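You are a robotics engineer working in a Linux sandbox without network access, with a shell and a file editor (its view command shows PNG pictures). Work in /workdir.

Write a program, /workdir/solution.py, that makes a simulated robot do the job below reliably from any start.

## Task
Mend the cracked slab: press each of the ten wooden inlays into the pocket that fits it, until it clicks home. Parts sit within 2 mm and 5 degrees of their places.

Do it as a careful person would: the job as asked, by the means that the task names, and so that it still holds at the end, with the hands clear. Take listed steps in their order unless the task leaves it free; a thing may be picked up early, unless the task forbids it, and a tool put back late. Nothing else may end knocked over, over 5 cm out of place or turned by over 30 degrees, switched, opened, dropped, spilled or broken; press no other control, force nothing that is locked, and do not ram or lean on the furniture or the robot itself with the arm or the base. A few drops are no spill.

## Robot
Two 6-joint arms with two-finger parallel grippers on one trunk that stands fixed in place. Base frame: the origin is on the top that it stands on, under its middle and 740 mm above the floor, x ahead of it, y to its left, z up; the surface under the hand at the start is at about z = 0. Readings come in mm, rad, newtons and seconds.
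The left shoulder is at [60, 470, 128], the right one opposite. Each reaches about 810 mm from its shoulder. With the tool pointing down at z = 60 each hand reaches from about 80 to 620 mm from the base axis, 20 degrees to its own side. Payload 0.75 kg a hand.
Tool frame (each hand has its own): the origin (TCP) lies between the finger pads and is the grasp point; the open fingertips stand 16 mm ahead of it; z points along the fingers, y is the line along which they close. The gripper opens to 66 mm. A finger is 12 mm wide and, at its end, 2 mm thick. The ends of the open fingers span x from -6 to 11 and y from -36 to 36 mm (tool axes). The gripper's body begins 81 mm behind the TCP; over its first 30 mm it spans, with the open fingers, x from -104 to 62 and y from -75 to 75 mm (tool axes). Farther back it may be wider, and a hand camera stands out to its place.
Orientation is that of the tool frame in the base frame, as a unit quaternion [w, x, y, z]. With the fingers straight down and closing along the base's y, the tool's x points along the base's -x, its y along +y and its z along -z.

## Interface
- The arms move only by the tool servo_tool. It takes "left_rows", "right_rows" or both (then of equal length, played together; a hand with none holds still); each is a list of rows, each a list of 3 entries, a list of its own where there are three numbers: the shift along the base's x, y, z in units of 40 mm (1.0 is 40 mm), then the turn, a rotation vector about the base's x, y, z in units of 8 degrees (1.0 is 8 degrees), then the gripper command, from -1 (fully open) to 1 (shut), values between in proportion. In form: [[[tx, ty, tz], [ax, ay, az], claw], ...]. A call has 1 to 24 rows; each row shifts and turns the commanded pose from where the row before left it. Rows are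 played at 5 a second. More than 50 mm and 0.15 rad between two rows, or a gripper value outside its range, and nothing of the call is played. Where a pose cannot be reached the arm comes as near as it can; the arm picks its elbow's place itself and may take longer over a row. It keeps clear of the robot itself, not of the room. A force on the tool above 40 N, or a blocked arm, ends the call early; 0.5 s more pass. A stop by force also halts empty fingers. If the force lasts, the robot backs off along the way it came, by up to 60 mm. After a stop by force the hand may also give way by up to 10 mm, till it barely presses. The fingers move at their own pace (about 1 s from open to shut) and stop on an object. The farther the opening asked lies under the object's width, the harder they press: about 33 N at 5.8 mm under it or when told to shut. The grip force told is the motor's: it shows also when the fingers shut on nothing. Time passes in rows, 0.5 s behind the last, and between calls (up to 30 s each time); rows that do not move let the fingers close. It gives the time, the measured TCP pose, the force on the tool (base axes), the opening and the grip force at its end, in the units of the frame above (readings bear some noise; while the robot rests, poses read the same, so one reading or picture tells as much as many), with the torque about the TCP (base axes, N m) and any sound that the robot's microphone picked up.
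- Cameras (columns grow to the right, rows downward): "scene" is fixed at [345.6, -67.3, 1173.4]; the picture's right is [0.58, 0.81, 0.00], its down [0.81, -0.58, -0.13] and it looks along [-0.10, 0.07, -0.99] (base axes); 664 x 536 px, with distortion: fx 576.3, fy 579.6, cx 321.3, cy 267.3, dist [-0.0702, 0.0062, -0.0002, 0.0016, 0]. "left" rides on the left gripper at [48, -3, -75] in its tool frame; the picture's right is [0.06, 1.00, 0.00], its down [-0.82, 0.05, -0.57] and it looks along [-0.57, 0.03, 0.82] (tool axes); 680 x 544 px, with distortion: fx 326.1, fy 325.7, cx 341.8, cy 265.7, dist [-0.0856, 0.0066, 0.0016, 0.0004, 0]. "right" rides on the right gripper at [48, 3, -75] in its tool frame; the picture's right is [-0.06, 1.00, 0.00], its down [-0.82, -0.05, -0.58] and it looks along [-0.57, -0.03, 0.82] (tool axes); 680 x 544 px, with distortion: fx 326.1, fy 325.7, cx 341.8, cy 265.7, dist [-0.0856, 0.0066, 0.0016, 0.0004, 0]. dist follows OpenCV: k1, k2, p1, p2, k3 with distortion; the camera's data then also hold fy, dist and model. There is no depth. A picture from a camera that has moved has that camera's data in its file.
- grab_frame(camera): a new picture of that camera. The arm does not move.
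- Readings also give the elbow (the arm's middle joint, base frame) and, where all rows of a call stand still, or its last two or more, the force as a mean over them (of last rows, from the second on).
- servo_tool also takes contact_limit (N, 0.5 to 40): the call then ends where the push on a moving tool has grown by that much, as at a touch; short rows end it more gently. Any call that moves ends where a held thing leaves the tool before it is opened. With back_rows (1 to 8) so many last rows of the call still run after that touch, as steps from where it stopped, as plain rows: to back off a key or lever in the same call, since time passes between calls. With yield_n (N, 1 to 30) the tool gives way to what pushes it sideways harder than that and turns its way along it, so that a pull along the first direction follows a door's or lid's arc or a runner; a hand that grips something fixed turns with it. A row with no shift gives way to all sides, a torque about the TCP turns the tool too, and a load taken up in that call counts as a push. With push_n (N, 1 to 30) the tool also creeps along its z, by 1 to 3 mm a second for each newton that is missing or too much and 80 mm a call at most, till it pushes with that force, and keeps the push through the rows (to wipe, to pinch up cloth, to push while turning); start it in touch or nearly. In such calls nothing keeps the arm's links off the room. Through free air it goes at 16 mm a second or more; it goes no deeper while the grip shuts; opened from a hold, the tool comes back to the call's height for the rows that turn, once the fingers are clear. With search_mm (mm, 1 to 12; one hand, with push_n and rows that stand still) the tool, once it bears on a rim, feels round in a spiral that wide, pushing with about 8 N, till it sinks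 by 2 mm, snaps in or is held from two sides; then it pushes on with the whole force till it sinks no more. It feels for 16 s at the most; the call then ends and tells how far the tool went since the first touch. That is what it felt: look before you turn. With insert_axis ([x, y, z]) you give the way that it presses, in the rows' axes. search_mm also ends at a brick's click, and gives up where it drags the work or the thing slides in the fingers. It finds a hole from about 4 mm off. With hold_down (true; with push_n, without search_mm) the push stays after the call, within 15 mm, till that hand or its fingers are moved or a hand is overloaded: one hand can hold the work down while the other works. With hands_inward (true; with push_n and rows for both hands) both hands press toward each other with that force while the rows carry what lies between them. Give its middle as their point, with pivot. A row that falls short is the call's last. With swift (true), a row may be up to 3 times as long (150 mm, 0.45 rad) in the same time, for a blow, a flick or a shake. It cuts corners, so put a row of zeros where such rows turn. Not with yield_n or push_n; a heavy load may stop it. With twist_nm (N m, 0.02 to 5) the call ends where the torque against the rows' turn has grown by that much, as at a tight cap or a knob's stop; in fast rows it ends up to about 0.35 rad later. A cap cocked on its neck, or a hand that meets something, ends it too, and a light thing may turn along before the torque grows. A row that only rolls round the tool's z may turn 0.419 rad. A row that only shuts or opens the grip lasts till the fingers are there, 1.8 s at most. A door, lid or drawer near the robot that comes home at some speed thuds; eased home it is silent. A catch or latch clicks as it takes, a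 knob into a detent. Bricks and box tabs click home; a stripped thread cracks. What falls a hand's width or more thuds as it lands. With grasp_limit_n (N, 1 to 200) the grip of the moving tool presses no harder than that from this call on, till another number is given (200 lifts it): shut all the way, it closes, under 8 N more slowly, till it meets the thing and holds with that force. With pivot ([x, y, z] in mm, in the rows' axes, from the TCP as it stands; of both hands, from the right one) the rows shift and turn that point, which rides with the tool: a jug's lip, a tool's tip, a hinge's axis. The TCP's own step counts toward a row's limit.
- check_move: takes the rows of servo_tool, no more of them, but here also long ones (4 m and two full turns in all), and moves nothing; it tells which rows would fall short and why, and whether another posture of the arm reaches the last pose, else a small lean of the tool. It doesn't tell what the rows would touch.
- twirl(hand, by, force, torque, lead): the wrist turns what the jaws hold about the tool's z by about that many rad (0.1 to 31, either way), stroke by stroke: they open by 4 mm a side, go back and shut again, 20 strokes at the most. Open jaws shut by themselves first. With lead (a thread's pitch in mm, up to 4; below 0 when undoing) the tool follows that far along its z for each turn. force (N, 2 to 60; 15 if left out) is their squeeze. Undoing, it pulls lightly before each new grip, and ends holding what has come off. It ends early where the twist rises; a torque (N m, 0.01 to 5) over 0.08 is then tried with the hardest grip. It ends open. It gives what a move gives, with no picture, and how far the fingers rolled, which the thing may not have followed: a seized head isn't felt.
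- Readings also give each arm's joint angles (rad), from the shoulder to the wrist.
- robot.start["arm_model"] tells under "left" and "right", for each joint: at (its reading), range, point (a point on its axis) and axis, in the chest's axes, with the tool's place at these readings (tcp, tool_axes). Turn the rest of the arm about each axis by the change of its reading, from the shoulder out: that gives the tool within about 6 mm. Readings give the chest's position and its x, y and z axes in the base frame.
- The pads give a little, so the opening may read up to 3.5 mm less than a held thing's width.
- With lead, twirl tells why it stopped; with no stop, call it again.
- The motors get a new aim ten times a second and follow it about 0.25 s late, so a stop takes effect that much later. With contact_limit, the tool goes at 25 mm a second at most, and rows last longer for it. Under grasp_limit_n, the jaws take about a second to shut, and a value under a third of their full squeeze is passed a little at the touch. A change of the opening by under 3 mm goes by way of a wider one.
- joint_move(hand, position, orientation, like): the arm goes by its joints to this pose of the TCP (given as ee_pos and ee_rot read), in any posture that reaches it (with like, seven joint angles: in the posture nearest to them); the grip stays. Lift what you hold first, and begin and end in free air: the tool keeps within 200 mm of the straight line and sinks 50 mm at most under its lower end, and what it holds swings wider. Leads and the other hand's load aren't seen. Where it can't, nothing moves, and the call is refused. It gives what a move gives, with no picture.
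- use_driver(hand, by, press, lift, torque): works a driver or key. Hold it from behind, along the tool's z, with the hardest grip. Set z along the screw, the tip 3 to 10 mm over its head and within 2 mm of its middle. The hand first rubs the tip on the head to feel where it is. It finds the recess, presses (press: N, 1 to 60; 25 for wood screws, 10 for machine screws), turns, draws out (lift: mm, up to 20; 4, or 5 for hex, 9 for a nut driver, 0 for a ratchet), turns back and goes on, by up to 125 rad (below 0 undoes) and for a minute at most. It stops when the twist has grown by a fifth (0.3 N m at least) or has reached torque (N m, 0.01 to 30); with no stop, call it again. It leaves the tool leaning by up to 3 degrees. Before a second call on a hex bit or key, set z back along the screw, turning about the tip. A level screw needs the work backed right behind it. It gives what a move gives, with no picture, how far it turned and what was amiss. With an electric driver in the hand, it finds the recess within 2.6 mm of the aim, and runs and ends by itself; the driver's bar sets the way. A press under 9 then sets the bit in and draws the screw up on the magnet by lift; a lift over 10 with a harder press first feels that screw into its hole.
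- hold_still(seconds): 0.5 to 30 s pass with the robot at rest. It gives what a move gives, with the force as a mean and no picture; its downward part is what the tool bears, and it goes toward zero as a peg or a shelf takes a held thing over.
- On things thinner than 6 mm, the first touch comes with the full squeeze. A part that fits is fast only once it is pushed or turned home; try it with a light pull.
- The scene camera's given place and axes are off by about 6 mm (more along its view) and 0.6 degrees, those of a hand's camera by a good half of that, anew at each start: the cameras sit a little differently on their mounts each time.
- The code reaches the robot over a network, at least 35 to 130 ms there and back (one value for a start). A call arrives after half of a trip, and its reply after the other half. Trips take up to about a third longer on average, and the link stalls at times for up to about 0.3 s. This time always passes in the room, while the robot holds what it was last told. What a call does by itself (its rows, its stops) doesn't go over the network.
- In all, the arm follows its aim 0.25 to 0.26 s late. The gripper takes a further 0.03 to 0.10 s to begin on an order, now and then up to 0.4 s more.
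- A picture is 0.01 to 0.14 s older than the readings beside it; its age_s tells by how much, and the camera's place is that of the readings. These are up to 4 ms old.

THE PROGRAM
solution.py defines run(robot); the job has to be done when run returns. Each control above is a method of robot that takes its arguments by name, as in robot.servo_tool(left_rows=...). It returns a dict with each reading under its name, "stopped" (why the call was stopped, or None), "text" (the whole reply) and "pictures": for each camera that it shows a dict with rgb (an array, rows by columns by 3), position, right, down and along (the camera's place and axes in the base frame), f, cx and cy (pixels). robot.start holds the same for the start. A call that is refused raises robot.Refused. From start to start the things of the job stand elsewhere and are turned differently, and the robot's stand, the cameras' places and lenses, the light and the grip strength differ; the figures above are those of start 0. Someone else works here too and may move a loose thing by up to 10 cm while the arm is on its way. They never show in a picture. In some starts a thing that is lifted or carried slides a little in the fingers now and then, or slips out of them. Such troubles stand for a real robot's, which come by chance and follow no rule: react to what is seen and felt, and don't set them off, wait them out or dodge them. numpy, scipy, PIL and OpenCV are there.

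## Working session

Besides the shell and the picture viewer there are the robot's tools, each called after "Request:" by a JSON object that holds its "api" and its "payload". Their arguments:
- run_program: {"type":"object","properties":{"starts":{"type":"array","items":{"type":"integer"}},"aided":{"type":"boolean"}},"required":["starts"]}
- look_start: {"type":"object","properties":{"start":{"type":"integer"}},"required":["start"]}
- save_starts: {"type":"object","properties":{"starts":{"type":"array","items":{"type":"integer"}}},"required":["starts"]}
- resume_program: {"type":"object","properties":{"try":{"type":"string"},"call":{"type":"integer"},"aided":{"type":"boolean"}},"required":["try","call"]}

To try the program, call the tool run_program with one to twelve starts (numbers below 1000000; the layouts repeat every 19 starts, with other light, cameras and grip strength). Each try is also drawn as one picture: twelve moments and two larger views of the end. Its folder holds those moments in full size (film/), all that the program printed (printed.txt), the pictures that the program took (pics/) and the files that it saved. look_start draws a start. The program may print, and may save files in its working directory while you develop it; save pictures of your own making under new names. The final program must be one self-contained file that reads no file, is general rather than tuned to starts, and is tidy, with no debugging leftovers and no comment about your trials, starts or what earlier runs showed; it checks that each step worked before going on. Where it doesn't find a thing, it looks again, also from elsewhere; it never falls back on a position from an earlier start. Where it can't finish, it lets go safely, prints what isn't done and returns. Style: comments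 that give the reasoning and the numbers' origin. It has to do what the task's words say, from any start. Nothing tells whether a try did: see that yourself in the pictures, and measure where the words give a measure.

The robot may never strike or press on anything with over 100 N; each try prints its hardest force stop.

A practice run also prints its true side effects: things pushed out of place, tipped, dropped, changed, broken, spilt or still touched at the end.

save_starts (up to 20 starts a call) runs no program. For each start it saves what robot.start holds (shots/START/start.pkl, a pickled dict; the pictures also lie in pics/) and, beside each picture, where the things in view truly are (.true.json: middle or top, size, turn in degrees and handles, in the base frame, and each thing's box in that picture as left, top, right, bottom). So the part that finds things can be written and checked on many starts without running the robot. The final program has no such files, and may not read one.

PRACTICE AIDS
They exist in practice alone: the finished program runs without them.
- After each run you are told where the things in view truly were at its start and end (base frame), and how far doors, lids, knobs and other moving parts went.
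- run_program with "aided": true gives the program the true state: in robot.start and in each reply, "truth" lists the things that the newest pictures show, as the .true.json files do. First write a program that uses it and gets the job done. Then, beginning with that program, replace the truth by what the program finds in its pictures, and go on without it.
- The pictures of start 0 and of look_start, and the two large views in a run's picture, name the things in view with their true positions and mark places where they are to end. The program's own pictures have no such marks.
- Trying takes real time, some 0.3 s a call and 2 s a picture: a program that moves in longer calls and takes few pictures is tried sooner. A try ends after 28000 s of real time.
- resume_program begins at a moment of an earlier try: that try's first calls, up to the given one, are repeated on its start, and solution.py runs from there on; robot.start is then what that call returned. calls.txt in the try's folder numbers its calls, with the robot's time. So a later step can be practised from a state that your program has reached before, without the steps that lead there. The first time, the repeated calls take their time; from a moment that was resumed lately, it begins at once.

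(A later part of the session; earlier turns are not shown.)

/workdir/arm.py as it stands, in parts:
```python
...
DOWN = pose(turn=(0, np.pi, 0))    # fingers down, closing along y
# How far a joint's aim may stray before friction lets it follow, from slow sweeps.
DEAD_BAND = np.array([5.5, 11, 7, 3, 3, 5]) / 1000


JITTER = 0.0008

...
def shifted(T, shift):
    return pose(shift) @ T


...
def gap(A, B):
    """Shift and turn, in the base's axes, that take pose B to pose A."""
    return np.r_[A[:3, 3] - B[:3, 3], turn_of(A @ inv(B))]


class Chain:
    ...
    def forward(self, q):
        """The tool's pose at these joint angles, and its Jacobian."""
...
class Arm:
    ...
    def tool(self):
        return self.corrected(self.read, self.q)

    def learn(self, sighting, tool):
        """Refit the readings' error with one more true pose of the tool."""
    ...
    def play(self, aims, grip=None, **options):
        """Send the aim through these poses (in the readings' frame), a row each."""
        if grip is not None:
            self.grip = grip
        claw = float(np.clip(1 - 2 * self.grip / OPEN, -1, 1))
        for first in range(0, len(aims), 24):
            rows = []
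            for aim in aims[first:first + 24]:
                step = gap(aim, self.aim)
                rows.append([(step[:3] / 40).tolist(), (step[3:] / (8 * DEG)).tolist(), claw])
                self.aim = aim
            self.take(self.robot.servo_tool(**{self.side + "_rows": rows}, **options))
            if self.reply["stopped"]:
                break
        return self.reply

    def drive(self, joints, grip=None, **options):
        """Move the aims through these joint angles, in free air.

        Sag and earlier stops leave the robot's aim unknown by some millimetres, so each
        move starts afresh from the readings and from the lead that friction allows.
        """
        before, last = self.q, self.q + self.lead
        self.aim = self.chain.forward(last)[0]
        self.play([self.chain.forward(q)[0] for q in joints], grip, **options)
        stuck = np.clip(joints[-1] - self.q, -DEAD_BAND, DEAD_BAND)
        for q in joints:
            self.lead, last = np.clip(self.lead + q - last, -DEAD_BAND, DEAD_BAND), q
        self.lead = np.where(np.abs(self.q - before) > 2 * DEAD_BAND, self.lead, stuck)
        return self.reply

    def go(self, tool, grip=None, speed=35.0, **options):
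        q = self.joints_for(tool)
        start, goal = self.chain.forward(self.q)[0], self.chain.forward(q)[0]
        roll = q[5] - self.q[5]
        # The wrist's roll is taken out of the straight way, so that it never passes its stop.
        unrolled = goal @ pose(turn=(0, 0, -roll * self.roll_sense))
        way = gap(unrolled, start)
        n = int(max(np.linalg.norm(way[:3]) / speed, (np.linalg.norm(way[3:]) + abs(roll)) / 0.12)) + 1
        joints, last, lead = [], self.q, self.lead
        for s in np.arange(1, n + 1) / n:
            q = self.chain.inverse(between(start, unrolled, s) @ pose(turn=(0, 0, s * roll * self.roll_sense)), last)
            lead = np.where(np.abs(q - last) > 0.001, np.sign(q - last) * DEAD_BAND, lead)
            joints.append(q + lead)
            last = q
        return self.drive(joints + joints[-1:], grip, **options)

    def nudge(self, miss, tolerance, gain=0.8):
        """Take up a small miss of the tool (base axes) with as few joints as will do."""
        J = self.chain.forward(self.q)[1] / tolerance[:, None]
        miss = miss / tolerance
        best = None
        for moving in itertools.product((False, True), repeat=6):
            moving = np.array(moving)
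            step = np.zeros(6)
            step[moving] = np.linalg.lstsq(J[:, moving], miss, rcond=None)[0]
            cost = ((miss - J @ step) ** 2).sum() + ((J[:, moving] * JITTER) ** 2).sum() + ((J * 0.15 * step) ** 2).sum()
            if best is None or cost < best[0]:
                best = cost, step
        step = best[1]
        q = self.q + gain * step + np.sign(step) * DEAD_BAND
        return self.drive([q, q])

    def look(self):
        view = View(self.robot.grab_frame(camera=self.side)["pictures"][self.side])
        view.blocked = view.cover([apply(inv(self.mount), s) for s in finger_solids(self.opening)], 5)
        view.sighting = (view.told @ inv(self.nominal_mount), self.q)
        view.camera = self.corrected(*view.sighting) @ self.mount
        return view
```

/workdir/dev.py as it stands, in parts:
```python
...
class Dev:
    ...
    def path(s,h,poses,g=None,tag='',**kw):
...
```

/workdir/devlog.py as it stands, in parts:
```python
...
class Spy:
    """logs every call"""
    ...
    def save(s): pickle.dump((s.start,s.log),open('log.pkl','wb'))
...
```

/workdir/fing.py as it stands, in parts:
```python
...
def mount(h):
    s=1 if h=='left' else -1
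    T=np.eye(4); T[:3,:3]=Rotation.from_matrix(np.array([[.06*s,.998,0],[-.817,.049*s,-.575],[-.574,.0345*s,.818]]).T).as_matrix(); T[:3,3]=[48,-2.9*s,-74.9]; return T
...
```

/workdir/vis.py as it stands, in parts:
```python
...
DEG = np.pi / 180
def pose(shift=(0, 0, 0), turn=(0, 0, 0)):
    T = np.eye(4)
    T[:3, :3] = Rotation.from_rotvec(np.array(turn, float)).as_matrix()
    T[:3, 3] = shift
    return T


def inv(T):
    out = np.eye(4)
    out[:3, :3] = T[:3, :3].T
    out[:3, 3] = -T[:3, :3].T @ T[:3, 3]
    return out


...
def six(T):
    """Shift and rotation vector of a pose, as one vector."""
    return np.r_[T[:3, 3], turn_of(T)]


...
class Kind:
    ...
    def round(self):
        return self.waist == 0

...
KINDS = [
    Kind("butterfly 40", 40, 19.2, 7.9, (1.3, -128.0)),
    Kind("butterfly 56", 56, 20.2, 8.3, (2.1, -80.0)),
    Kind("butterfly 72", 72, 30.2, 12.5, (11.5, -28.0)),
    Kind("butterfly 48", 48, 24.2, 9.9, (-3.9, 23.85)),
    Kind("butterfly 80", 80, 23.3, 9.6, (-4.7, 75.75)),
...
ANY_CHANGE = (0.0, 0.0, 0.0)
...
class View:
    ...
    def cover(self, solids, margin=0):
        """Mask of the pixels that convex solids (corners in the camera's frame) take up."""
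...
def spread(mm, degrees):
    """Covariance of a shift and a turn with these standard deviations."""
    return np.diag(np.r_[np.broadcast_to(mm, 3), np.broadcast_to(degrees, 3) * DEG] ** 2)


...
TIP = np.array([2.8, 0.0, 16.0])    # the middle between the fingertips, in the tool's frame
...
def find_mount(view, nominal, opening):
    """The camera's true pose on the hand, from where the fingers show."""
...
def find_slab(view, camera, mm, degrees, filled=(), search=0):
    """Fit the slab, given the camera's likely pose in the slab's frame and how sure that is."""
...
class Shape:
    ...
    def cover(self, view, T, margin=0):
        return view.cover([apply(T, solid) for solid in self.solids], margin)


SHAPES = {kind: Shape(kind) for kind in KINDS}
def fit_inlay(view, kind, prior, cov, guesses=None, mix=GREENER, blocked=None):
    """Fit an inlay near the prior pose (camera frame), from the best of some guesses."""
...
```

```bash
cd /workdir; cat runs/011_start3/printed.txt | sed 's/  */ /g'
```

```text
go (330, -120, 90) 10
 miss [1.5 1.3 0.9 0.1 0.3 0.0] dq [ -3.6 6.5 -13.3 6.3 8.8 -5.6] lead [ 1.9 11.0 7.0 -3.0 -3.0 -0.6] F [1.2 0.5 2.5] aim+ [ 0.0 13.1 -12.5 -4.4 -0.0 0.0] moved [-0.3 2.2 0.4 1.3 -4.2 3.4]
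 miss [ 1.2 0.7 2.0 -0.0 0.3 0.2] dq [ -3.4 4.3 -13.7 5.1 13.0 -9.0] lead [ 0.3 10.8 -7.0 -3.0 3.0 -3.4] F [-3.0 -4.7 0.6] aim+ [ 0.0 -12.3 -10.3 -5.0 0.0 -7.6] moved [ -0.3 1.1 -14.0 1.8 4.1 -0.9]
 miss [-0.6 -2.0 -1.5 -0.5 0.6 0.2] dq [-3.1 3.2 0.2 3.3 9.0 -8.1] lead [ 0.3 -11.0 3.7 -3.0 -3.0 -5.0] F [ 0.3 0.9 -4.0] aim+ [-0.0 13.7 -0.0 -5.9 10.5 -7.3] moved [ 0.2 3.9 -6.8 -7.6 12.4 -5.5]
 miss [-1.3 -0.7 -1.7 0.2 0.6 -0.2] dq [-3.3 -0.7 7.0 10.9 -3.4 -2.5] lead [-0.2 9.7 6.8 -3.0 3.0 -1.8] F [-4.3 -5.5 -0.3] aim+ [ 0.0 0.0 10.9 5.8 0.0 7.4] moved [0.3 0.2 0.1 6.3 1.8 2.4]
 miss [ 0.0 -1.2 -1.6 0.1 0.2 0.0] dq [-3.6 -0.9 7.0 4.6 -5.2 -5.0] lead [-0.3 -0.2 7.0 3.0 -1.8 4.9] F [-2.3 -4.2 -0.8] aim+ [-0.0 12.2 9.5 -5.8 -0.0 5.8] moved [-0.5 1.2 0.3 -5.0 -5.1 5.0]
 miss [-1.5 -1.2 -1.0 0.1 0.6 0.2] dq [ -3.1 -2.1 6.7 9.6 -0.2 -10.0] lead [ 0.5 11.0 7.0 -0.8 3.0 0.9] F [-1.5 -0.4 0.9] aim+ [-0.0 0.0 9.8 5.1 6.2 -8.9] moved [ 0.3 3.1 -1.3 5.4 4.7 -11.3]
 miss [-0.2 -1.4 0.0 0.2 0.1 -0.3] dq [-3.4 -5.2 8.0 4.2 -4.8 1.4] lead [-0.3 -3.1 7.0 -0.2 1.6 -5.0] F [ 0.3 -0.1 -0.3] aim+ [ 0.0 0.0 0.0 -5.7 7.7 10.6] moved [ 0.3 0.4 -3.6 -7.5 12.8 16.5]
go (330, -120, 90) 0
 miss [-1.2 -2.1 -0.3 -0.8 0.2 -0.1] dq [ 1.7 1.2 -1.0 -5.8 13.3 5.7] lead [-3.8 11.0 7.0 3.0 -3.0 -5.0] F [-0.7 1.6 2.5] aim+ [ 0.0 0.0 -0.0 -4.6 12.6 7.2] moved [ 0.0 1.9 -1.9 -4.6 22.0 5.6]
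 miss [ 0.5 1.5 0.0 0.3 -0.3 0.1] dq [ 1.7 -0.6 0.9 -1.1 -8.7 0.0] lead [-0.0 -1.9 1.9 0.1 3.0 1.6] F [-2.4 -4.0 -1.7] aim+ [ 0.0 0.0 -0.0 5.1 -9.0 -7.3] moved [ -0.2 -1.9 2.6 -2.3 -17.6 0.6]
 miss [-1.6 -0.4 -0.1 -0.3 0.3 0.1] dq [ 1.8 1.3 -1.7 1.1 8.8 -0.6] lead [ 0.2 1.9 -2.6 3.0 -3.0 -5.0] F [-2.3 -4.2 0.0] aim+ [ 0.0 -0.0 0.0 7.2 8.2 -8.0] moved [-0.2 -0.0 -0.6 8.8 9.6 -1.1]
 miss [ 0.7 0.0 -0.3 -0.2 -0.3 0.2] dq [ 2.0 1.4 -1.1 -7.6 -0.8 0.5] lead [ 0.2 0.0 0.6 3.0 3.0 -5.0] F [-0.2 0.9 -0.6] aim+ [-0.0 0.0 -0.0 -5.5 -4.7 -7.4] moved [ 0.9 0.4 0.1 -8.7 -9.4 -4.2]
 miss [-1.4 -0.7 -0.1 -0.3 0.3 -0.2] dq [ 1.1 1.0 -1.2 1.1 8.6 4.7] lead [-0.9 -0.4 -0.1 -3.0 -3.0 -3.2] F [1.7 2.2 0.2] aim+ [0.0 0.0 0.0 5.8 8.7 7.3] moved [-0.8 -0.5 0.4 6.5 15.0 1.1]
 miss [ 1.2 1.2 -0.2 0.1 -0.5 -0.0] dq [ 1.8 1.4 -1.6 -5.4 -6.4 3.6] lead [ 0.8 0.5 -0.4 3.0 3.0 5.0] F [-1.5 -2.0 0.1] aim+ [-0.0 -0.0 0.0 -4.0 -9.7 -0.0] moved [-0.6 1.1 -1.4 2.6 -2.9 -1.4]
 miss [ 0.8 0.3 -0.1 -0.1 -0.5 -0.0] dq [ 2.4 0.3 -0.2 -8.0 -3.5 5.0] lead [ 0.6 -1.1 1.4 -3.0 -3.0 1.4] F [-2.8 -2.7 -0.4] aim+ [ 0.0 0.0 -0.0 -5.0 -5.9 0.0] moved [ 0.7 -1.1 0.7 -9.1 -11.3 -0.3]
go (330, -120, 90) -3
 miss [-0.1 -1.1 1.0 -0.1 -0.3 0.3] dq [ 1.4 -5.4 4.8 -6.4 -1.6 -2.5] lead [ 5.5 5.6 7.0 3.0 -3.0 2.5] F [0.5 0.0 2.7] aim+ [ 0.0 -12.9 -0.0 -5.6 7.0 -8.9] moved [ 0.0 -1.7 3.7 -6.9 3.1 0.4]
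 miss [-0.1 1.0 1.3 0.3 -0.2 0.2] dq [ 1.3 -3.7 1.2 0.5 -4.7 -2.8] lead [ -0.0 -11.0 -3.7 -3.0 3.0 -5.0] F [ 2.2 3.3 -1.7] aim+ [ 0.0 -13.4 -0.0 5.8 -5.5 -9.2] moved [ 0.4 1.0 -2.2 7.8 -8.2 -10.3]
 miss [-0.2 -1.8 1.1 -0.3 -0.2 -0.2] dq [ 1.0 -4.7 3.4 -7.3 3.5 7.5] lead [ -0.4 -11.0 2.2 3.0 -3.0 -5.0] F [ 4.6 6.1 -0.2] aim+ [ -0.0 -13.1 0.0 -7.1 9.5 9.6] moved [ 0.1 -1.4 2.0 -8.4 16.1 7.0]
 miss [ 0.9 2.1 1.0 0.7 -0.5 0.0] dq [ 0.8 -3.3 1.4 1.1 -12.6 0.5] lead [ -0.1 -11.0 -2.0 -3.0 3.0 2.7] F [ 3.2 2.6 -1.9] aim+ [ 0.0 -12.9 -0.0 5.4 -11.5 -5.8] moved [ -0.4 -1.3 -1.1 10.0 -13.0 -1.9]
 miss [ 0.4 -1.3 0.1 -0.3 -0.3 0.1] dq [ 1.3 -1.9 2.6 -9.0 0.4 2.3] lead [ 0.4 -11.0 1.1 3.0 -3.0 -3.9] F [ 2.8 4.8 -1.4] aim+ [-0.0 -0.0 0.0 -7.8 6.0 0.0] moved [ 1.0 0.9 -1.4 -9.5 8.8 0.3]
 miss [ 0.2 0.6 0.1 0.3 -0.2 -0.1] dq [ 0.2 -2.8 3.9 0.6 -8.4 2.1] lead [-1.0 -0.9 1.4 -3.0 3.0 -0.3] F [ 0.6 0.7 -0.6] aim+ [-0.0 0.0 -0.0 3.9 -5.5 6.3] moved [ -0.5 -1.4 2.2 0.2 -10.8 5.4]
 miss [-0.9 -0.5 0.1 -0.1 0.1 0.2] dq [ 0.8 -1.3 1.7 0.4 2.4 -3.4] lead [ 0.5 1.4 -2.2 3.0 -3.0 0.9] F [ 0.0 -1.1 -0.4] aim+ [-0.0 0.0 -0.0 4.7 6.7 -8.8] moved [ 0.0 1.0 -1.9 -0.1 10.9 0.1]
go (330, -120, 90) -6
 miss [ 0.1 -1.3 0.2 -0.3 -0.3 -0.2] dq [ 1.8 -2.6 3.4 -9.0 0.2 8.9] lead [ 1.8 8.4 7.0 3.0 -3.0 -5.0] F [0.2 0.2 2.0] aim+ [ 0.0 -0.0 0.0 -6.9 6.8 9.6] moved [ 1.1 0.3 0.6 -9.9 4.5 8.6]
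 miss [-0.3 0.4 0.5 0.2 -0.1 0.0] dq [ 0.7 -2.9 2.8 0.9 -4.3 0.4] lead [-1.1 -0.3 -0.6 -3.0 2.2 1.0] F [-1.6 -2.2 -0.3] aim+ [ -0.0 -12.0 -0.0 5.0 0.0 -5.7] moved [-0.0 0.4 -0.7 0.4 3.0 -0.2]
 miss [ 0.0 0.7 0.5 0.3 -0.2 0.0] dq [ 0.7 -3.4 3.5 0.5 -7.3 0.5] lead [ 0.0 -11.0 0.7 3.0 -3.0 -5.0] F [-0.4 0.0 -2.3] aim+ [ 0.0 -12.0 -0.0 4.8 -5.1 0.0] moved [ 0.1 -1.4 1.9 0.2 -10.5 6.1]
 miss [-0.9 -0.6 0.4 -0.1 0.1 0.3] dq [ 0.6 -1.9 1.6 0.4 3.1 -5.5] lead [ -0.1 -10.5 -1.9 3.0 -3.0 -5.0] F [ 4.5 4.4 -1.3] aim+ [ 0.0 -11.8 0.0 4.4 7.2 -10.3] moved [ 0.5 -1.1 0.3 5.9 10.1 0.5]
 miss [ 1.4 0.2 0.0 0.1 -0.5 0.5] dq [ 0.1 -0.9 1.3 -5.5 -6.9 -6.0] lead [ -0.5 -10.7 -0.3 -1.4 3.0 -5.0] F [ 3.8 3.8 -1.7] aim+ [ -0.0 -0.0 0.0 -7.2 -7.1 -10.0] moved [-1.2 0.9 -1.4 0.9 -3.8 -3.5]
 miss [ 0.4 -0.5 0.0 -0.1 -0.3 0.3] dq [ 1.3 -1.8 2.7 -6.4 -3.1 -2.5] lead [ 1.2 -0.9 1.4 -3.0 -3.0 -5.0] F [1.6 2.9 0.2] aim+ [-0.0 0.0 -0.0 -5.7 0.0 -8.8] moved [ 1.5 -0.9 4.6 -9.4 -5.4 -9.3]
 miss [-0.3 0.4 0.9 0.1 0.1 -0.5] dq [-0.2 -0.9 -1.9 3.0 2.4 6.8] lead [-1.5 0.9 -4.6 -3.0 3.0 0.4] F [ 3.1 4.0 -0.2] aim+ [ 0.0 -12.6 0.0 5.1 0.0 10.7] moved [-1.1 -1.1 -0.4 9.0 0.5 -2.2]
go (330, -20, 90) 10
 miss [ 0.2 1.7 2.3 0.2 0.0 -0.2] dq [ 0.6 2.5 -12.2 2.1 6.3 4.3] lead [ 5.5 -11.0 7.0 -3.0 -3.0 -0.7] F [7.0 9.6 0.7] aim+ [ 0.0 0.0 -12.5 5.8 0.0 7.9] moved [-0.2 0.7 -8.5 12.1 3.5 -1.6]
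 miss [ 1.5 -0.6 0.1 -0.3 -0.5 -0.2] dq [ 0.7 1.9 -3.7 -10.0 2.8 5.9] lead [ 0.2 -0.7 -3.9 3.0 -3.0 5.0] F [-2.0 -3.6 -2.6] aim+ [ 0.0 0.0 -0.0 -9.5 -4.0 8.9] moved [ 0.0 -0.5 -9.5 -12.4 7.2 3.4]
 miss [-1.0 -0.0 -3.0 -0.1 0.2 -0.1] dq [ 0.7 2.4 5.8 2.4 -4.4 2.5] lead [-0.0 0.5 7.0 -3.0 -3.0 5.0] F [-3.6 -5.9 -1.6] aim+ [ 0.0 14.8 8.4 6.4 -0.0 6.2] moved [ 0.1 1.4 -2.1 3.8 -1.7 1.7]
 miss [-0.7 -1.1 -2.9 -0.3 0.1 -0.0] dq [ 0.6 1.0 7.9 -1.4 -2.8 0.7] lead [-0.1 11.0 7.0 2.6 1.7 4.5] F [-0.6 -0.5 1.8] aim+ [-0.0 12.9 11.3 -0.0 -0.0 0.0] moved [-0.1 -0.9 9.0 0.0 -8.1 -0.1]
 miss [-0.5 -0.7 -0.7 -0.3 0.1 -0.0] dq [ 0.7 2.0 -1.1 -1.4 5.3 0.8] lead [ 0.1 11.0 2.3 -0.0 0.0 0.1] F [1.0 1.7 1.7] aim+ [ 0.0 12.1 0.0 0.0 6.3 0.0] moved [-0.6 0.8 2.0 -0.3 1.7 -0.5]
 miss [-0.4 0.2 0.3 -0.1 0.0 -0.0] dq [ 1.2 1.2 -3.1 -1.0 3.6 1.4] lead [ 0.6 11.0 -2.0 0.3 3.0 0.5] F [-1.7 -3.2 0.9] ok
go (330, -20, 90) 0
 miss [ 0.0 1.4 1.1 0.2 -0.1 -0.0] dq [ 1.2 0.6 -4.8 0.4 -0.3 1.2] lead [ 5.5 11.0 7.0 -2.6 -3.0 5.0] F [1.3 0.5 2.3] aim+ [ 0.0 -0.0 -10.0 5.8 -4.1 0.0] moved [ 0.3 4.1 -12.6 1.7 9.6 4.0]
 miss [-0.1 0.3 -0.5 0.2 -0.2 0.2] dq [ 1.0 -3.5 7.8 -1.4 -9.8 -2.8] lead [-0.3 -4.1 2.7 3.0 -3.0 -4.0] F [-3.2 -5.3 -1.2] ok
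go (330, -20, 90) -3
 miss [-1.9 -2.0 -2.5 -0.6 0.3 0.2] dq [ 1.1 -0.0 8.4 0.0 3.3 -2.9] lead [ 0.9 -11.0 7.0 -3.0 -3.0 -5.0] F [4.6 7.1 0.4] aim+ [-0.0 -0.0 13.7 5.3 5.7 -8.5] moved [-0.3 -0.8 16.1 5.9 2.1 -9.2]
 miss [ 1.2 1.2 1.9 0.1 -0.5 -0.2] dq [ 1.4 0.7 -7.7 -5.9 1.1 6.4] lead [ 0.3 0.8 7.0 -0.6 3.0 0.7] F [-0.6 0.3 0.7] aim+ [ -0.0 0.0 -12.3 -4.8 0.0 8.5] moved [ 0.1 -0.5 -8.5 -2.7 -1.9 4.6]
 miss [-0.5 -0.7 -0.9 -0.3 0.0 -0.0] dq [ 1.3 1.3 0.8 -3.1 3.1 1.8] lead [-0.1 0.5 -3.7 -2.0 1.9 3.9] F [-3.2 -6.0 -1.7] aim+ [ 0.0 -0.0 9.7 -0.0 -0.0 0.0] moved [ 0.1 -0.3 5.2 2.8 -5.6 1.7]
 miss [ 0.1 -0.9 0.5 -0.5 -0.1 0.1] dq [ 1.2 1.5 -4.4 -5.9 8.7 0.1] lead [-0.1 0.3 4.5 -2.8 3.0 -1.7] F [2.5 4.8 0.9] aim+ [ 0.0 -11.7 0.0 -5.3 6.1 -6.2] moved [-0.1 -0.3 0.8 -2.1 2.9 -3.8]
 miss [ 0.1 0.0 0.6 -0.2 -0.1 -0.1] dq [ 1.3 1.8 -5.2 -3.8 5.8 3.9] lead [ 0.1 -11.0 -0.8 -3.0 3.0 -2.5] F [ 1.0 1.9 -1.4] ok
go (330, -20, 90) -6
 miss [-0.1 0.8 2.4 -0.2 0.0 -0.1] dq [ 1.7 3.7 -14.7 -2.1 14.4 4.1] lead [ 5.5 11.0 7.0 -3.0 -3.0 5.0] F [2.5 2.1 1.9] aim+ [ -0.0 -13.7 -8.4 4.9 -0.0 6.3] moved [ 0.7 -0.6 -2.0 0.7 5.4 0.6]
 miss [ 0.6 1.0 1.5 -0.1 -0.1 -0.1] dq [ 1.1 4.3 -12.7 -2.8 9.1 3.5] lead [ -0.7 -11.0 -6.4 3.0 -3.0 5.0] F [-0.6 1.8 -3.6] aim+ [ 0.0 -0.0 -10.7 -0.0 0.0 6.6] moved [-0.1 -0.8 -8.1 1.4 2.7 1.7]
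 miss [-0.0 -0.4 -1.3 -0.5 0.0 -0.0] dq [ 1.2 5.1 -4.7 -4.2 6.4 1.9] lead [ 0.1 0.8 -2.7 -1.4 -2.7 4.9] F [-2.2 -3.7 -1.4] aim+ [ 0.0 13.0 0.0 -3.9 4.0 0.0] moved [ -0.6 6.2 -13.3 -0.7 16.1 5.5]
 miss [-0.3 0.0 -2.0 0.0 -0.2 0.3] dq [ 1.8 -1.1 8.7 -3.5 -9.6 -3.7] lead [ 0.6 6.8 7.0 -3.0 3.0 -5.0] F [-4.2 -7.0 -1.4] aim+ [ 0.0 14.0 0.0 3.9 -0.0 -9.9] moved [ 0.1 -0.3 1.9 3.1 -6.8 -0.4]
 miss [-0.2 -1.1 -1.6 -0.3 -0.2 0.3] dq [ 1.7 -0.7 6.7 -6.6 -2.8 -3.3] lead [-0.1 11.0 -1.9 0.8 0.0 -5.0] F [-3.0 -5.2 -0.8] aim+ [-0.0 0.0 10.6 -4.7 -0.0 -9.5] moved [ 0.0 1.1 -1.2 -1.4 6.3 -3.7]
 miss [ 0.1 -0.1 -1.4 -0.0 -0.3 0.1] dq [ 1.7 -1.8 7.9 -5.2 -9.2 0.4] lead [-0.0 -1.1 7.0 -3.0 0.0 -5.0] F [-1.5 -2.4 0.4] aim+ [-0.0 13.0 0.0 -3.7 -0.0 -6.5] moved [ 0.9 7.1 -2.4 -3.1 0.5 -0.6]
 miss [-0.1 -0.2 1.6 0.3 -0.3 -0.0] dq [ 0.7 -8.9 10.4 -2.1 -9.7 1.1] lead [-0.9 5.9 2.4 -0.6 -0.5 -5.0] F [-4.3 -8.0 -1.0] aim+ [ -0.0 -13.5 0.0 -0.0 4.3 0.0] moved [ -0.8 0.1 -10.3 0.3 5.7 -2.8]
go (400, -400, 90) 10
 miss [ 1.2 -0.9 1.4 0.2 -0.3 -0.1] dq [-4.9 -2.2 -2.4 3.1 -0.7 -4.5] lead [-5.5 11.0 7.0 3.0 -3.0 -5.0] F [0.1 0.8 2.7] aim+ [ -8.1 -14.2 -0.0 -0.0 -6.4 -6.3] moved [ -9.6 -4.5 1.3 6.3 -7.4 -10.9]
 miss [-0.4 1.0 0.2 -0.2 0.3 -0.0] dq [ 4.7 2.3 -3.7 -3.2 6.6 6.5] lead [ 1.5 -9.7 -1.3 0.0 -3.0 -5.0] F [ 0.6 0.3 -3.2] aim+ [ 7.9 -0.0 0.0 -0.0 3.9 7.7] moved [-0.7 0.3 -1.5 1.6 11.1 4.3]
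 miss [ 1.3 1.3 -0.1 -0.2 -0.3 0.3] dq [ 5.4 2.0 -2.2 -4.7 -4.4 2.1] lead [ 5.5 -0.3 1.5 -1.6 3.0 3.5] F [-4.3 -0.9 -0.9] aim+ [ 7.9 -0.0 0.0 0.0 -9.1 -6.8] moved [ 1.7 -0.3 -3.0 -0.5 -8.4 -0.9]
 miss [-1.2 0.3 -1.0 -0.3 0.4 0.1] dq [ 3.7 2.2 0.8 -4.2 4.0 3.1] lead [ 5.5 0.3 3.0 0.5 -3.0 -5.0] F [-3.9 -2.0 -0.5] aim+ [-0.0 13.3 -0.0 5.1 7.1 -7.8] moved [ 0.3 8.3 -2.8 4.4 8.1 -1.5]
 miss [-0.1 -0.4 1.1 -0.4 -0.5 0.1] dq [ 3.4 -6.0 3.6 -8.6 -4.1 4.5] lead [-0.3 5.0 2.8 0.7 3.0 -5.0] F [-5.9 -0.4 -0.3] aim+ [ -0.0 -13.7 -0.0 -4.8 4.0 -6.2] moved [ 0.4 -1.2 1.1 -0.9 -2.7 -2.1]
 miss [-0.3 -0.4 1.0 -0.4 -0.3 -0.0] dq [ 3.1 -4.8 2.5 -7.7 -1.5 6.7] lead [ -0.4 -11.0 -1.1 -3.0 3.0 -4.1] F [ 0.1 -0.4 -3.6] aim+ [ -0.0 -13.4 -0.0 -4.6 4.8 6.0] moved [ 0.7 -0.5 -1.9 -1.0 4.2 5.5]
 miss [-0.1 -0.4 0.3 -0.3 -0.4 0.2] dq [ 2.4 -4.3 4.4 -6.7 -5.6 1.2] lead [ -0.7 -11.0 1.9 -3.0 0.6 0.5] F [ 1.1 0.8 -3.3] ok
go (400, -400, 90) 0
 miss [-1.4 0.1 -1.4 0.0 0.3 0.2] dq [ 0.2 1.2 3.6 1.8 0.6 -4.6] lead [ 5.5 11.0 7.0 -3.0 -3.0 0.4] F [ 0.6 -1.3 2.5] aim+ [-0.0 14.1 0.0 4.7 7.7 -8.9] moved [-0.2 2.0 1.9 4.8 0.7 -1.1]
 miss [-0.4 -0.5 -0.2 -0.2 0.0 0.3] dq [ 0.4 -0.7 1.6 -3.0 -0.1 -3.5] lead [ 0.2 11.0 -1.9 -0.1 3.0 -5.0] F [-2.8 -0.4 0.2] aim+ [ 0.0 -0.0 0.0 -4.9 4.9 -8.4] moved [ 1.2 1.1 -0.7 -1.2 5.8 -1.1]
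 miss [ 0.6 -0.5 0.0 -0.0 -0.3 0.1] dq [-0.8 -1.8 2.3 -1.8 -5.9 -2.4] lead [-1.2 -1.1 0.7 -3.0 -0.9 -5.0] F [2.2 0.1 0.0] aim+ [-0.0 0.0 -0.0 -5.7 -5.0 -5.8] moved [ 0.1 -1.5 1.6 -0.9 -2.8 -2.3]
 miss [ 0.5 -0.4 -0.1 -0.0 -0.2 -0.0] dq [-1.0 -0.2 0.7 -0.9 -3.1 -0.2] lead [-0.1 1.5 -1.6 -3.0 -2.3 -3.5] F [ 0.0 -0.5 -0.7] aim+ [-0.0 -0.0 -0.0 -5.2 -4.7 6.3] moved [-0.3 1.2 -1.2 -6.8 -5.6 5.6]
 miss [-1.2 0.6 0.0 0.3 0.2 0.1] dq [-0.6 -1.5 1.9 5.9 2.4 -5.7] lead [ 0.3 -1.2 1.2 -3.0 0.9 0.7] F [ 2.4 -1.1 0.6] aim+ [ 0.0 -0.0 0.0 6.8 7.1 -8.6] moved [ -0.7 -0.9 0.4 10.7 7.9 -11.1]
 miss [ 0.8 -0.7 -0.2 -0.2 -0.3 -0.2] dq [ 0.0 -0.6 1.4 -4.8 -5.5 5.4] lead [ 0.7 0.9 -0.4 3.0 3.0 -5.0] F [-0.8 0.3 -0.2] aim+ [ 0.0 -0.0 0.0 -6.8 -5.6 9.2] moved [ 0.4 -0.4 0.8 -7.7 -8.7 11.0]
 miss [-0.9 0.2 -0.1 0.1 0.2 0.2] dq [-0.4 -0.2 0.6 2.9 3.2 -5.7] lead [-0.4 0.4 -0.8 -3.0 -3.0 5.0] F [ 0.2 -0.6 -0.7] aim+ [ 0.0 -0.0 0.0 4.7 6.3 -9.0] moved [-0.1 1.0 -1.2 2.9 3.9 -5.7]
go (400, -400, 90) -3
 miss [ 1.0 -0.6 -0.3 -0.0 -0.2 -0.0] dq [-1.8 1.4 -0.7 -0.9 -3.4 -1.0] lead [-1.7 11.0 6.3 0.9 -3.0 -4.3] F [-0.2 0.2 1.9] aim+ [-0.0 11.7 -0.0 -6.5 -6.6 6.9] moved [-1.4 5.8 -0.8 -6.1 -3.4 1.4]
 miss [ 0.0 0.8 1.5 0.3 -0.2 -0.0] dq [-0.4 -4.4 0.1 5.2 -0.0 -2.4] lead [ 1.4 5.9 0.8 -3.0 -3.0 5.0] F [-0.8 -1.5 0.6] aim+ [ -0.0 -14.4 -0.0 6.5 0.0 -6.3] moved [ 1.0 -1.5 2.0 2.9 3.2 2.5]
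 miss [ 1.4 0.2 1.5 0.2 -0.4 0.1] dq [-1.4 -2.9 -1.9 2.2 -3.2 -4.9] lead [ -1.0 -11.0 -2.0 3.0 -3.0 -5.0] F [ 1.4 -1.2 -3.5] aim+ [ 0.0 -14.4 -0.0 -0.0 -7.9 -6.9] moved [ 0.1 -5.1 -2.0 1.3 -3.6 -4.6]
 miss [-0.1 -0.4 -0.8 0.0 0.2 -0.1] dq [-1.5 2.3 0.0 0.9 0.4 -0.3] lead [-0.1 -9.3 2.0 -1.3 -3.0 -2.3] F [ 3.3 0.3 -1.0] ok
go (400, -400, 90) -6
 miss [-0.7 -1.0 0.2 -0.1 0.1 -0.1] dq [-1.9 -1.9 1.7 -1.1 1.9 0.3] lead [-5.5 9.1 7.0 -2.4 -3.0 -2.0] F [ 0.4 -0.6 2.4] aim+ [ 0.0 0.0 -0.0 -6.7 6.5 8.0] moved [-0.5 -0.3 3.5 -0.5 10.2 1.0]
 miss [ 2.4 -0.1 1.0 0.1 -0.7 -0.0] dq [-1.4 -1.6 -1.8 -0.6 -8.3 -0.7] lead [ 0.5 0.3 -3.5 -3.0 3.0 5.0] F [-2.2 -1.3 -0.4] aim+ [ -0.0 -13.3 0.0 -5.6 -11.7 6.5] moved [ 0.5 -1.0 0.6 -0.5 -15.6 -2.1]
 miss [-0.5 -0.8 0.8 -0.1 0.2 -0.2] dq [-1.9 -0.5 -2.3 -0.2 7.3 1.4] lead [ -0.5 -11.0 -0.6 -3.0 -3.0 5.0] F [ 2.7 0.6 -3.2] aim+ [ 0.0 -12.8 0.0 -6.0 6.1 9.0] moved [-0.4 -3.1 -3.5 -7.1 5.5 11.3]
 miss [-1.0 0.5 -1.2 0.3 0.4 0.3] dq [ -1.5 2.5 1.2 6.9 1.8 -10.0] lead [ 0.4 -9.7 3.5 -3.0 0.6 5.0] F [ 6.1 0.5 -0.6] aim+ [ -0.0 13.7 0.0 6.2 5.9 -10.7] moved [-0.3 0.6 1.1 6.0 1.1 -5.9]
 miss [-0.2 -0.3 -0.7 0.0 0.2 0.1] dq [-1.2 1.9 0.1 0.9 0.7 -4.1] lead [ 0.3 11.0 -1.1 0.3 3.0 -4.8] F [ 0.7 -0.9 1.2] ok
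go (200, -300, 90) 10
 miss [-2.2 1.3 0.9 0.5 -0.2 -0.1] dq [ 9.4 -9.3 4.3 2.4 -3.6 10.4] lead [-5.5 11.0 7.0 3.0 -3.0 -5.0] F [0.7 0.9 3.7] aim+ [ 13.0 -14.8 0.0 5.0 5.0 13.3] moved [ 10.8 -13.0 -0.9 -0.5 8.2 21.0]
 miss [ 0.2 0.6 -2.2 0.2 -0.0 0.5] dq [ -1.3 3.6 5.2 2.8 -11.9 -10.4] lead [ 2.2 -1.8 0.9 3.0 3.0 5.0] F [ 2.2 1.6 -1.2] aim+ [ -0.0 18.3 0.0 4.0 -6.5 -11.8] moved [ 2.1 2.6 0.5 1.9 -14.6 -6.7]
 miss [-0.9 -2.0 -1.5 -0.3 0.3 -0.0] dq [-3.3 1.0 4.7 1.0 2.8 -3.8] lead [-2.1 11.0 -0.5 2.2 -3.0 -5.0] F [ 0.2 -0.7 0.9] aim+ [-7.6 11.8 10.7 0.0 5.2 -7.1] moved [ -0.6 3.0 10.1 3.2 2.2 -14.0]
 miss [ 1.9 0.7 1.9 0.2 -0.3 -0.7] dq [-2.8 -2.1 -5.4 -2.3 0.5 10.2] lead [-5.5 8.8 0.6 -3.0 3.0 -5.0] F [0.0 0.6 2.2] aim+ [ -9.3 -13.0 -11.0 0.0 -0.0 10.9] moved [-2.5 -6.9 -1.5 -0.3 5.5 9.6]
 miss [ 1.7 1.4 0.0 0.1 -0.2 0.0] dq [-0.3 4.9 -3.9 -2.0 -5.0 0.6] lead [-5.5 -6.1 -7.0 0.3 -3.0 1.2] F [-0.3 0.7 -3.7] aim+ [ -0.0 14.9 -10.2 -4.9 -7.0 5.8] moved [-1.3 8.0 -1.3 0.0 -6.7 0.7]
 miss [ 0.5 0.4 1.4 0.1 -0.2 0.1] dq [ 1.1 -3.1 -2.6 -2.0 1.7 -0.1] lead [ 1.3 6.9 -7.0 -3.0 -3.0 5.0] F [-2.9 -2.5 -1.0] aim+ [ -0.0 -15.8 0.0 -0.0 -4.7 -6.6] moved [ 1.8 -10.1 0.1 -1.5 -4.1 4.4]
 miss [-0.1 -0.5 -0.8 -0.5 0.3 0.2] dq [-0.7 6.9 -2.7 -0.5 5.8 -4.5] lead [-1.8 -5.7 -0.1 1.5 -0.6 -5.0] F [ 1.6 2.5 -2.2] aim+ [ 0.0 14.2 0.0 -4.0 4.5 -7.7] moved [ 1.1 7.0 -0.2 -0.5 3.2 -2.7]
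go (200, -300, 90) 0
 miss [-0.9 1.1 0.6 0.5 0.2 0.0] dq [-1.1 -2.8 -0.0 9.2 -0.9 -5.4] lead [-5.5 8.2 7.0 -3.0 -3.0 -5.0] F [ 1.1 -0.9 2.8] aim+ [ 0.0 -13.2 0.0 9.4 -3.7 -8.0] moved [ -1.1 -10.1 1.6 11.5 -3.8 -2.5]
 miss [ 0.1 -0.5 -1.2 -0.5 0.2 0.2] dq [-0.0 7.4 -1.6 -2.2 3.0 -3.0] lead [ 1.1 -3.1 -1.6 3.0 0.1 -5.0] F [ 1.9 -0.1 -1.5] aim+ [ 0.0 15.8 0.0 -4.8 0.0 -7.4] moved [ 1.1 6.6 -0.2 -0.8 0.8 1.5]
 miss [ 0.4 -0.3 0.2 -0.1 -0.0 0.2] dq [-1.1 0.8 -1.4 -1.4 2.2 -4.4] lead [-1.1 9.3 0.2 -3.0 -0.8 -5.0] F [ 0.0 -2.0 0.5] ok
go (200, -300, 90) -3
 miss [ 0.7 0.3 1.3 0.1 -0.2 -0.3] dq [ 0.0 -3.1 -2.4 -2.0 1.4 7.0] lead [-5.5 7.9 4.6 -3.0 -3.0 -5.0] F [-0.3 0.8 2.2] aim+ [ 0.0 -15.5 -0.0 -4.6 -4.7 10.6] moved [ 2.0 -10.1 0.4 -6.2 -2.6 17.0]
 miss [-0.3 0.1 -0.8 -0.2 0.5 0.3] dq [ -2.0 7.0 -2.8 4.2 4.0 -10.1] lead [-2.0 -5.4 -0.4 -3.0 -2.0 5.0] F [ 2.2 2.2 -1.0] ok
go (200, -300, 90) -6
 miss [ 1.5 -0.9 1.2 -0.0 -0.5 -0.5] dq [-2.3 -5.2 -0.2 -7.1 0.3 9.2] lead [-5.5 5.8 6.7 3.0 -3.0 -5.0] F [-1.0 0.2 1.7] aim+ [ -7.3 -15.4 0.0 -8.6 -0.0 12.4] moved [ 0.4 -17.8 2.7 -13.0 0.6 18.8]
 miss [ 0.0 0.7 -2.0 -0.2 0.6 0.2] dq [-2.8 12.6 -2.9 6.0 -0.3 -9.7] lead [-5.5 2.4 -2.7 -3.0 -0.6 5.0] F [ 1.9 2.4 -0.5] aim+ [ 0.0 18.6 0.0 5.1 -6.6 -9.2] moved [ 1.2 8.7 -1.5 6.8 -4.9 -6.1]
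 miss [ 0.4 -1.1 -0.5 -0.3 0.2 -0.0] dq [-3.9 4.0 -1.5 -0.8 4.7 -3.6] lead [-1.2 10.0 1.5 3.0 -1.7 -3.1] F [0.2 0.7 1.3] aim+ [-9.1 13.0 -0.0 -0.0 5.0 -8.6] moved [ -4.6 2.3 1.1 2.4 3.5 -15.8]
 miss [ 0.7 0.2 0.3 -0.1 -0.1 -0.6] dq [ 0.7 1.7 -2.6 -3.2 1.1 12.3] lead [-4.5 10.7 -1.1 -2.4 1.5 -5.0] F [-1.9 0.0 -0.5] aim+ [ -0.0 -11.8 0.0 -4.9 -5.1 13.9] moved [ 0.6 -8.7 -0.7 -7.8 -1.3 22.4]
 miss [-0.8 0.3 -1.8 -0.3 0.6 0.5] dq [ 0.1 10.4 -1.9 4.6 2.5 -10.2] lead [-0.6 -3.1 0.7 -3.0 -3.0 5.0] F [ 2.8 1.0 -0.5] aim+ [ 0.0 17.6 -0.0 6.7 0.0 -13.2] moved [ -0.2 6.6 -0.2 7.5 1.5 -17.8]
 miss [ 0.5 -0.1 -0.4 -0.2 -0.0 -0.3] dq [ 0.3 3.9 -1.7 -2.9 0.9 7.7] lead [ 0.2 11.0 0.2 3.0 -1.5 -5.0] F [0.0 0.0 1.0] aim+ [ 0.0 12.6 0.0 -5.1 -4.3 10.8] moved [ 0.2 7.0 0.6 0.3 -4.8 0.0]
 miss [ 0.3 -0.5 1.3 -0.1 -0.1 -0.3] dq [ 0.1 -3.2 -2.3 -3.3 5.7 7.7] lead [-0.2 5.6 -0.6 -3.0 0.5 5.0] F [-0.9 -1.0 0.9] aim+ [ 0.0 -15.5 0.0 -5.5 4.9 11.1] moved [ -1.6 -10.5 -0.7 -5.6 4.6 11.2]
```

```bash
cd /workdir; python3 - <<'E'
s=open('arm.py').read()
s=s.replace("DEAD_BAND = np.array([5.5, 11, 7, 3, 3, 5]) / 1000","SLIDING = np.array([4.5, 9, 5, 1, 1, 3]) / 1000\nSTICKING = np.array([7, 13, 10, 6, 6, 8]) / 1000")
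a=s.index("        stuck = np.clip"); b=s.index("        return self.reply\n\n    def go")
s=s[:a]+'''        for q in joints:
            self.lead, last = np.clip(self.lead + q - last, -SLIDING, SLIDING), q
        self.lead = np.where(np.abs(self.q - before) > 3 * STICKING, self.lead,
                             np.clip(last - self.q, -STICKING, STICKING))
'''+s[b:]
s=s.replace("np.sign(q - last) * DEAD_BAND","np.sign(q - last) * SLIDING")
a=s.index("    def nudge"); b=s.index("    def look(self")
s=s[:a]+'''    def nudge(self, miss, tolerance):
        """Take up a small miss of the tool (base axes) with as few joints as will do."""
        J = self.chain.forward(self.q)[1] / tolerance[:, None]
        miss = miss / tolerance
        best = None
        for moving in itertools.product((False, True), repeat=6):
            moving = np.array(moving)
            step = np.zeros(6)
            step[moving] = np.linalg.lstsq(J[:, moving], miss, rcond=None)[0]
            cost = ((miss - J @ step) ** 2).sum() + ((J[:, moving] * JITTER) ** 2).sum() + 0.3 * moving.sum()
            if best is None or cost < best[0]:
                best = cost, step
        step = best[1]
        way = np.sign(step)
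        lead = np.where(way == 0, 0.6 * self.lead, way * np.maximum(way * self.lead, 0.8 * SLIDING) + 0.6 * step)
        return self.drive([self.q + lead] * 2)

    def settle(self, tool, tolerance, tries=8):
        for i in range(tries):
            miss = gap(tool, self.tool)
            if (np.abs(miss) < tolerance).all():
                print('      settled',i,np.round(miss/np.r_[1,1,1,DEG,DEG,DEG],1))
                return True
            self.nudge(miss, tolerance)
        print('      unsettled',np.round(gap(tool, self.tool)/np.r_[1,1,1,DEG,DEG,DEG],1))
        return False

'''+s[b:]
s=s.replace("JITTER = 0.0008","JITTER = 0.001")
open('arm.py','w').write(s)
E
cat > solution.py <<'E'
import sys; sys.path.insert(0,'/workdir')
from arm import *
from devlog import *
from fing import mount
import pickle
np.set_printoptions(precision=2,suppress=True,linewidth=160)
U=np.r_[1,1,1,DEG,DEG,DEG]
def hand(xyz,yaw=0,tilt=0,roll=0): return pose(xyz,(0,0,yaw*DEG))@pose(turn=(roll*DEG,tilt*DEG,0))@DOWN
def show(T): return six(T)/U
def run(robot):
    robot=Spy(robot,False)
    try: job(robot)
    finally: robot.save()
def job(robot):
    L,A=Arm(robot,'left'),Arm(robot,'right'); S=pose((318,0,30))
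    L.go(hand((300,400,250)))
    A.nominal_mount=mount('right')
    A.mount=inv(find_mount(View(robot.start['pictures']['right']),A.nominal_mount,66).T)
    for i,T in enumerate([hand((330,-120,150)),hand((330,-200,140),80),hand((300,-130,130),0,15,15),hand((300,-40,130),170)]):
        A.go(T); v=A.look(); f=find_slab(v,inv(S)@v.camera,10,5,search=9 if i==0 else 3); C=S@inv(f.T)
        print('slab',f.share,f.count,gap(C,v.camera)/U); A.learn(v.sighting,C@inv(A.mount))
    kind=KINDS[3]; I=pose((425,-355,0),(0,0,(74-90)*DEG))
    grasp=lambda I,up: I@pose((0,0,22-8+up))@DOWN@pose(-TIP)
    tol=np.r_[.5,.5,.9,.7*DEG,.7*DEG,.4*DEG]
    A.go(shifted(A.tool,(0,0,30))); A.go(grasp(I,120))
    for up in (25,):
        A.go(grasp(I,up),grip=40); v=A.look(); P=inv(v.camera)@I
        G=[P@pose((x,y,0),(0,0,a*DEG)) for x in range(-9,10,2) for y in range(-9,10,2) for a in (-4,0,4)]
        f=fit_inlay(v,kind,P,spread(5,(1,1,5)),G); I=v.camera@f.T
        print('inlay',f.share,f.count,show(I),'tool err',gap(A.tool,grasp(I,up))/U)
    A.go(grasp(I,0)); A.settle(grasp(I,0),tol*1.3)
    v=A.look(); f=fit_inlay(v,kind,inv(v.camera)@I,spread(2,3)); print('before',f.share,f.count,show(inv(A.mount@f.T)@pose(TIP)@inv(DOWN)))
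    A.play([A.aim],grip=0); print('width',A.opening)
    A.go(grasp(I,70)); v=A.look(); f=fit_inlay(v,kind,f.T,spread(2,3)); print('held',f.share,f.count,show(inv(A.mount@f.T)@pose(TIP)@inv(DOWN)),np.sqrt(np.diag(f.cov))/U)
    goal=S@pose((*kind.pocket,0))
    def see(tag):
        nonlocal f,goal
        v=A.look()
        f=fit_inlay(v,kind,f.T,spread(1,1),mix=ANY_CHANGE); vb=v.blocked.copy(); v.blocked|=SHAPES[kind].cover(v,f.T,4)
        g=find_slab(v,inv(goal@pose((*np.negative(kind.pocket),0)))@v.camera,3,1); v.blocked=vb
        print(tag,robot.n,'%.2f %d %.2f %d'%(f.share,f.count,g.share,g.count),'rel',show(inv(pose((*kind.pocket,0)))@inv(g.T)@f.T),'model',show(inv(goal)@v.camera@f.T),'held',show(inv(A.mount@f.T)@pose(TIP)@inv(DOWN)))
        goal=v.camera@g.T@pose((*kind.pocket,0))
    at=lambda up:shifted(goal,(0,0,up))@inv(A.mount@f.T)
    A.go(at(45)); A.go(at(10)); see('over'); A.go(at(3)); A.settle(at(3),tol); see('hover')
    state={k:v for k,v in vars(A).items() if k!='robot'}
    pickle.dump((state,f,goal,kind),open('state.pkl','wb'))
    for up in (1,-1,-3,-6,-10,-14):
        A.go(at(up)); print(up,show(inv(goal)@A.tool@A.mount@f.T),A.force,A.reply['stopped'],[l for l in A.reply['text'].split('\n') if not l.startswith(('left','right','clock','chest'))])
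    see('down')
    for F in (10,20,30):
        A.play([A.aim]*8,push_n=F); print(F,show(inv(goal)@A.tool@A.mount@f.T),A.force,A.reply['stopped'],[l for l in A.reply['text'].split('\n') if not l.startswith(('left','right_','clock','chest'))])
    see('pushed')
E
```

```text
(no output)
```

Request:
{"api": "run_program", "payload": {"starts": [3]}}

```text
start 3: the program ran to its end; ended at 65 s after 49 calls; force stops 0; side effects: inlay3 is still touched; picture: runs/012_start3/film.png
truly, at the start (base frame, mm): butterfly inlay middle [226.0, -440.0, 11.0], turned -122.0 degrees; butterfly inlay middle [258.0, 470.0, 11.0], turned -106.0 degrees; butterfly inlay middle [201.0, 293.0, 11.0], turned 168.0 degrees; butterfly inlay middle [425.0, -355.0, 11.0], turned 74.0 degrees; butterfly inlay middle [374.0, 328.0, 11.0], turned -83.0 degrees; butterfly inlay middle [501.0, -114.0, 11.0], turned -95.0 degrees; butterfly inlay middle [506.0, 88.0, 11.0], turned 13.0 degrees; round inlay middle [107.0, 166.0, 11.0], turned 13.0 degrees; round inlay middle [117.0, -237.0, 11.0], turned 174.0 degrees; round inlay middle [345.0, -449.0, 11.0], turned 54.0 degrees; cracked slab middle [318.0, 0.0, 15.0], turned -90.0 degrees
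truly, at the end (base frame, mm): butterfly inlay middle [226.0, -440.0, 11.0], turned -122.0 degrees; butterfly inlay middle [258.0, 470.0, 11.0], turned -106.0 degrees; butterfly inlay middle [201.0, 293.0, 11.0], turned 168.0 degrees; butterfly inlay middle [315.0, 24.0, 29.0], turned 90.0 degrees; butterfly inlay middle [374.0, 328.0, 11.0], turned -83.0 degrees; butterfly inlay middle [501.0, -114.0, 11.0], turned -95.0 degrees; butterfly inlay middle [506.0, 88.0, 11.0], turned 13.0 degrees; round inlay middle [107.0, 166.0, 11.0], turned 13.0 degrees; round inlay middle [345.0, -449.0, 11.0], turned 54.0 degrees; cracked slab middle [318.0, 0.0, 15.0], turned -90.0 degrees
slab 0.9033816425120773 748 [-2.27  0.15  8.15  5.86  4.28 -4.96]
slab 0.9401709401709402 1320 [-0.18 -1.56 -0.36  0.29  0.04  0.1 ]
slab 0.9229934924078091 851 [ 0.56 -0.37 -0.16  0.11  0.09  0.04]
slab 0.9497607655502392 794 [-0.66  0.16  0.18  0.01  0.06 -0.09]
inlay 0.9910714285714286 222 [ 425.52 -353.25    2.13   -0.08   -0.42  -16.53] tool err [-2.13 -3.56 -0.96  0.05 -0.19  0.21]
      settled 5 [ 0.3  0.5  0.5  0.1 -0.1 -0.1]
before 0.9864864864864865 219 [-0.75 -1.25 13.81 -0.25  0.07 -0.04]
width 12.2
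held 1.0 104 [-0.11 -0.03 13.92 -0.8  -0.11  0.06] [0.06 0.12 0.12 0.27 0.21 0.27]
over 28 1.00 103 0.82 371 rel [ 0.75 -5.02  4.41 -1.4   0.23 -0.42] model [ 1.53 -3.94  4.52 -1.42  0.16 -0.19] held [-0.07 -0.04 13.94 -0.21 -0.32  0.04]
      unsettled [-0.4 -0.8 -1.  -0.4 -0.1  0.3]
hover 38 1.00 103 0.85 379 rel [ 0.39  0.45  4.29  0.25  0.17 -0.25] model [ 0.2   0.21  4.24  0.22  0.15 -0.28] held [-0.08 -0.01 14.01 -0.21 -0.36  0.06]
1 [ 0.62  0.19  0.99  0.16  0.17 -0.25] [3.9 7.1 1.2] None []
-1 [ 0.38  0.64 -2.83  0.15 -0.17  0.  ] [ 6.8 11.8  0.4] None []
-3 [ 0.29  0.51 -3.6   0.26 -0.17 -0.04] [ 5.7 11.7  0. ] None []
-6 [ 0.5   0.71 -4.3   0.27 -0.18  0.07] [-0.7 -4.4 -1.9] None []
-10 [ 0.38  0.47 -9.12  0.38 -0.3   0.06] [4.7 8.  2.5] None []
-14 [  0.28   0.38 -10.42   0.37  -0.3    0.03] [5.  8.5 3.1] None []
down 45 0.88 91 0.77 261 rel [  0.1   -0.23 -10.37   0.33  -0.57  -0.21] model [  0.09  -0.62 -10.2    0.36  -0.51  -0.21] held [-0.19  0.07 14.14 -0.28 -0.18  0.28]
10 [  0.81   0.94 -12.7    0.86  -0.78  -0.32] [ 3.1  6.5 11.7] None ["right joints allow a turn about the tool's z of: [1.92, -4.014]", 'heard: snap']
20 [  1.02   1.03 -12.6    1.31  -1.13  -0.41] [-0.5 -1.  22.2] None ["right joints allow a turn about the tool's z of: [1.92, -4.014]"]
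30 [  1.07   1.02 -13.31   1.65  -1.14  -0.48] [-3.4 -5.3 33. ] None ["right joints allow a turn about the tool's z of: [1.92, -4.014]"]
pushed 49 0.84 87 0.74 235 rel [  0.49   0.15 -12.23   0.21  -0.69  -0.16] model [  0.29  -0.24 -11.83   0.2   -0.7   -0.2 ] held [ 0.05  0.21 13.1   1.04 -0.71 -0.03]
```

```bash
cd /workdir; cat > lay.py <<'E'
import json,numpy as np,cv2,pickle
from vis import *
if __name__=='__main__':
  print(json.load(open('shots/0/pics/000_scene.true.json')))
  ims=[cv2.resize(cv2.imread(f'shots/{s}/pics/000_scene.png'),(664,536)) for s in (0,2,5,8,12,17)]
  cv2.imwrite('v/a.png',np.vstack([np.hstack(ims[:3]),np.hstack(ims[3:])]))
E
python3 lay.py | cut -c1-900
```

```text
{'time_s': 0.0, 'things': [{'name': 'butterfly inlay', 'centre': [300.0, -306.0, 11.0], 'size': [31.0, 88.0, 22.0], 'yaw': 79.0, 'tilt': 0, 'foot_top_z': [0.0, 22.0], 'box': [188, 361, 221, 409]}, {'name': 'butterfly inlay', 'centre': [375.0, 494.0, 11.0], 'size': [27.0, 64.0, 22.0], 'yaw': -77.0, 'tilt': 0, 'foot_top_z': [0.0, 22.0], 'box': [526, 173, 560, 204]}, {'name': 'butterfly inlay', 'centre': [368.0, 394.0, 11.0], 'size': [23.0, 80.0, 22.0], 'yaw': 138.0, 'tilt': 0, 'foot_top_z': [0.0, 22.0], 'box': [483, 204, 525, 221]}, {'name': 'butterfly inlay', 'centre': [163.0, 23.0, 11.0], 'size': [24.0, 48.0, 22.0], 'yaw': 138.0, 'tilt': 0, 'foot_top_z': [0.0, 22.0], 'box': [288, 227, 313, 242]}, {'name': 'butterfly inlay', 'centre': [550.0, 137.0, 11.0], 'size': [30.0, 72.0, 22.0], 'yaw': 86.0, 'tilt': 0, 'foot_top_z': [0.0, 22.0], 'box': [441, 338, 475, 378]}, {'name': 'butterfly inlay
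```

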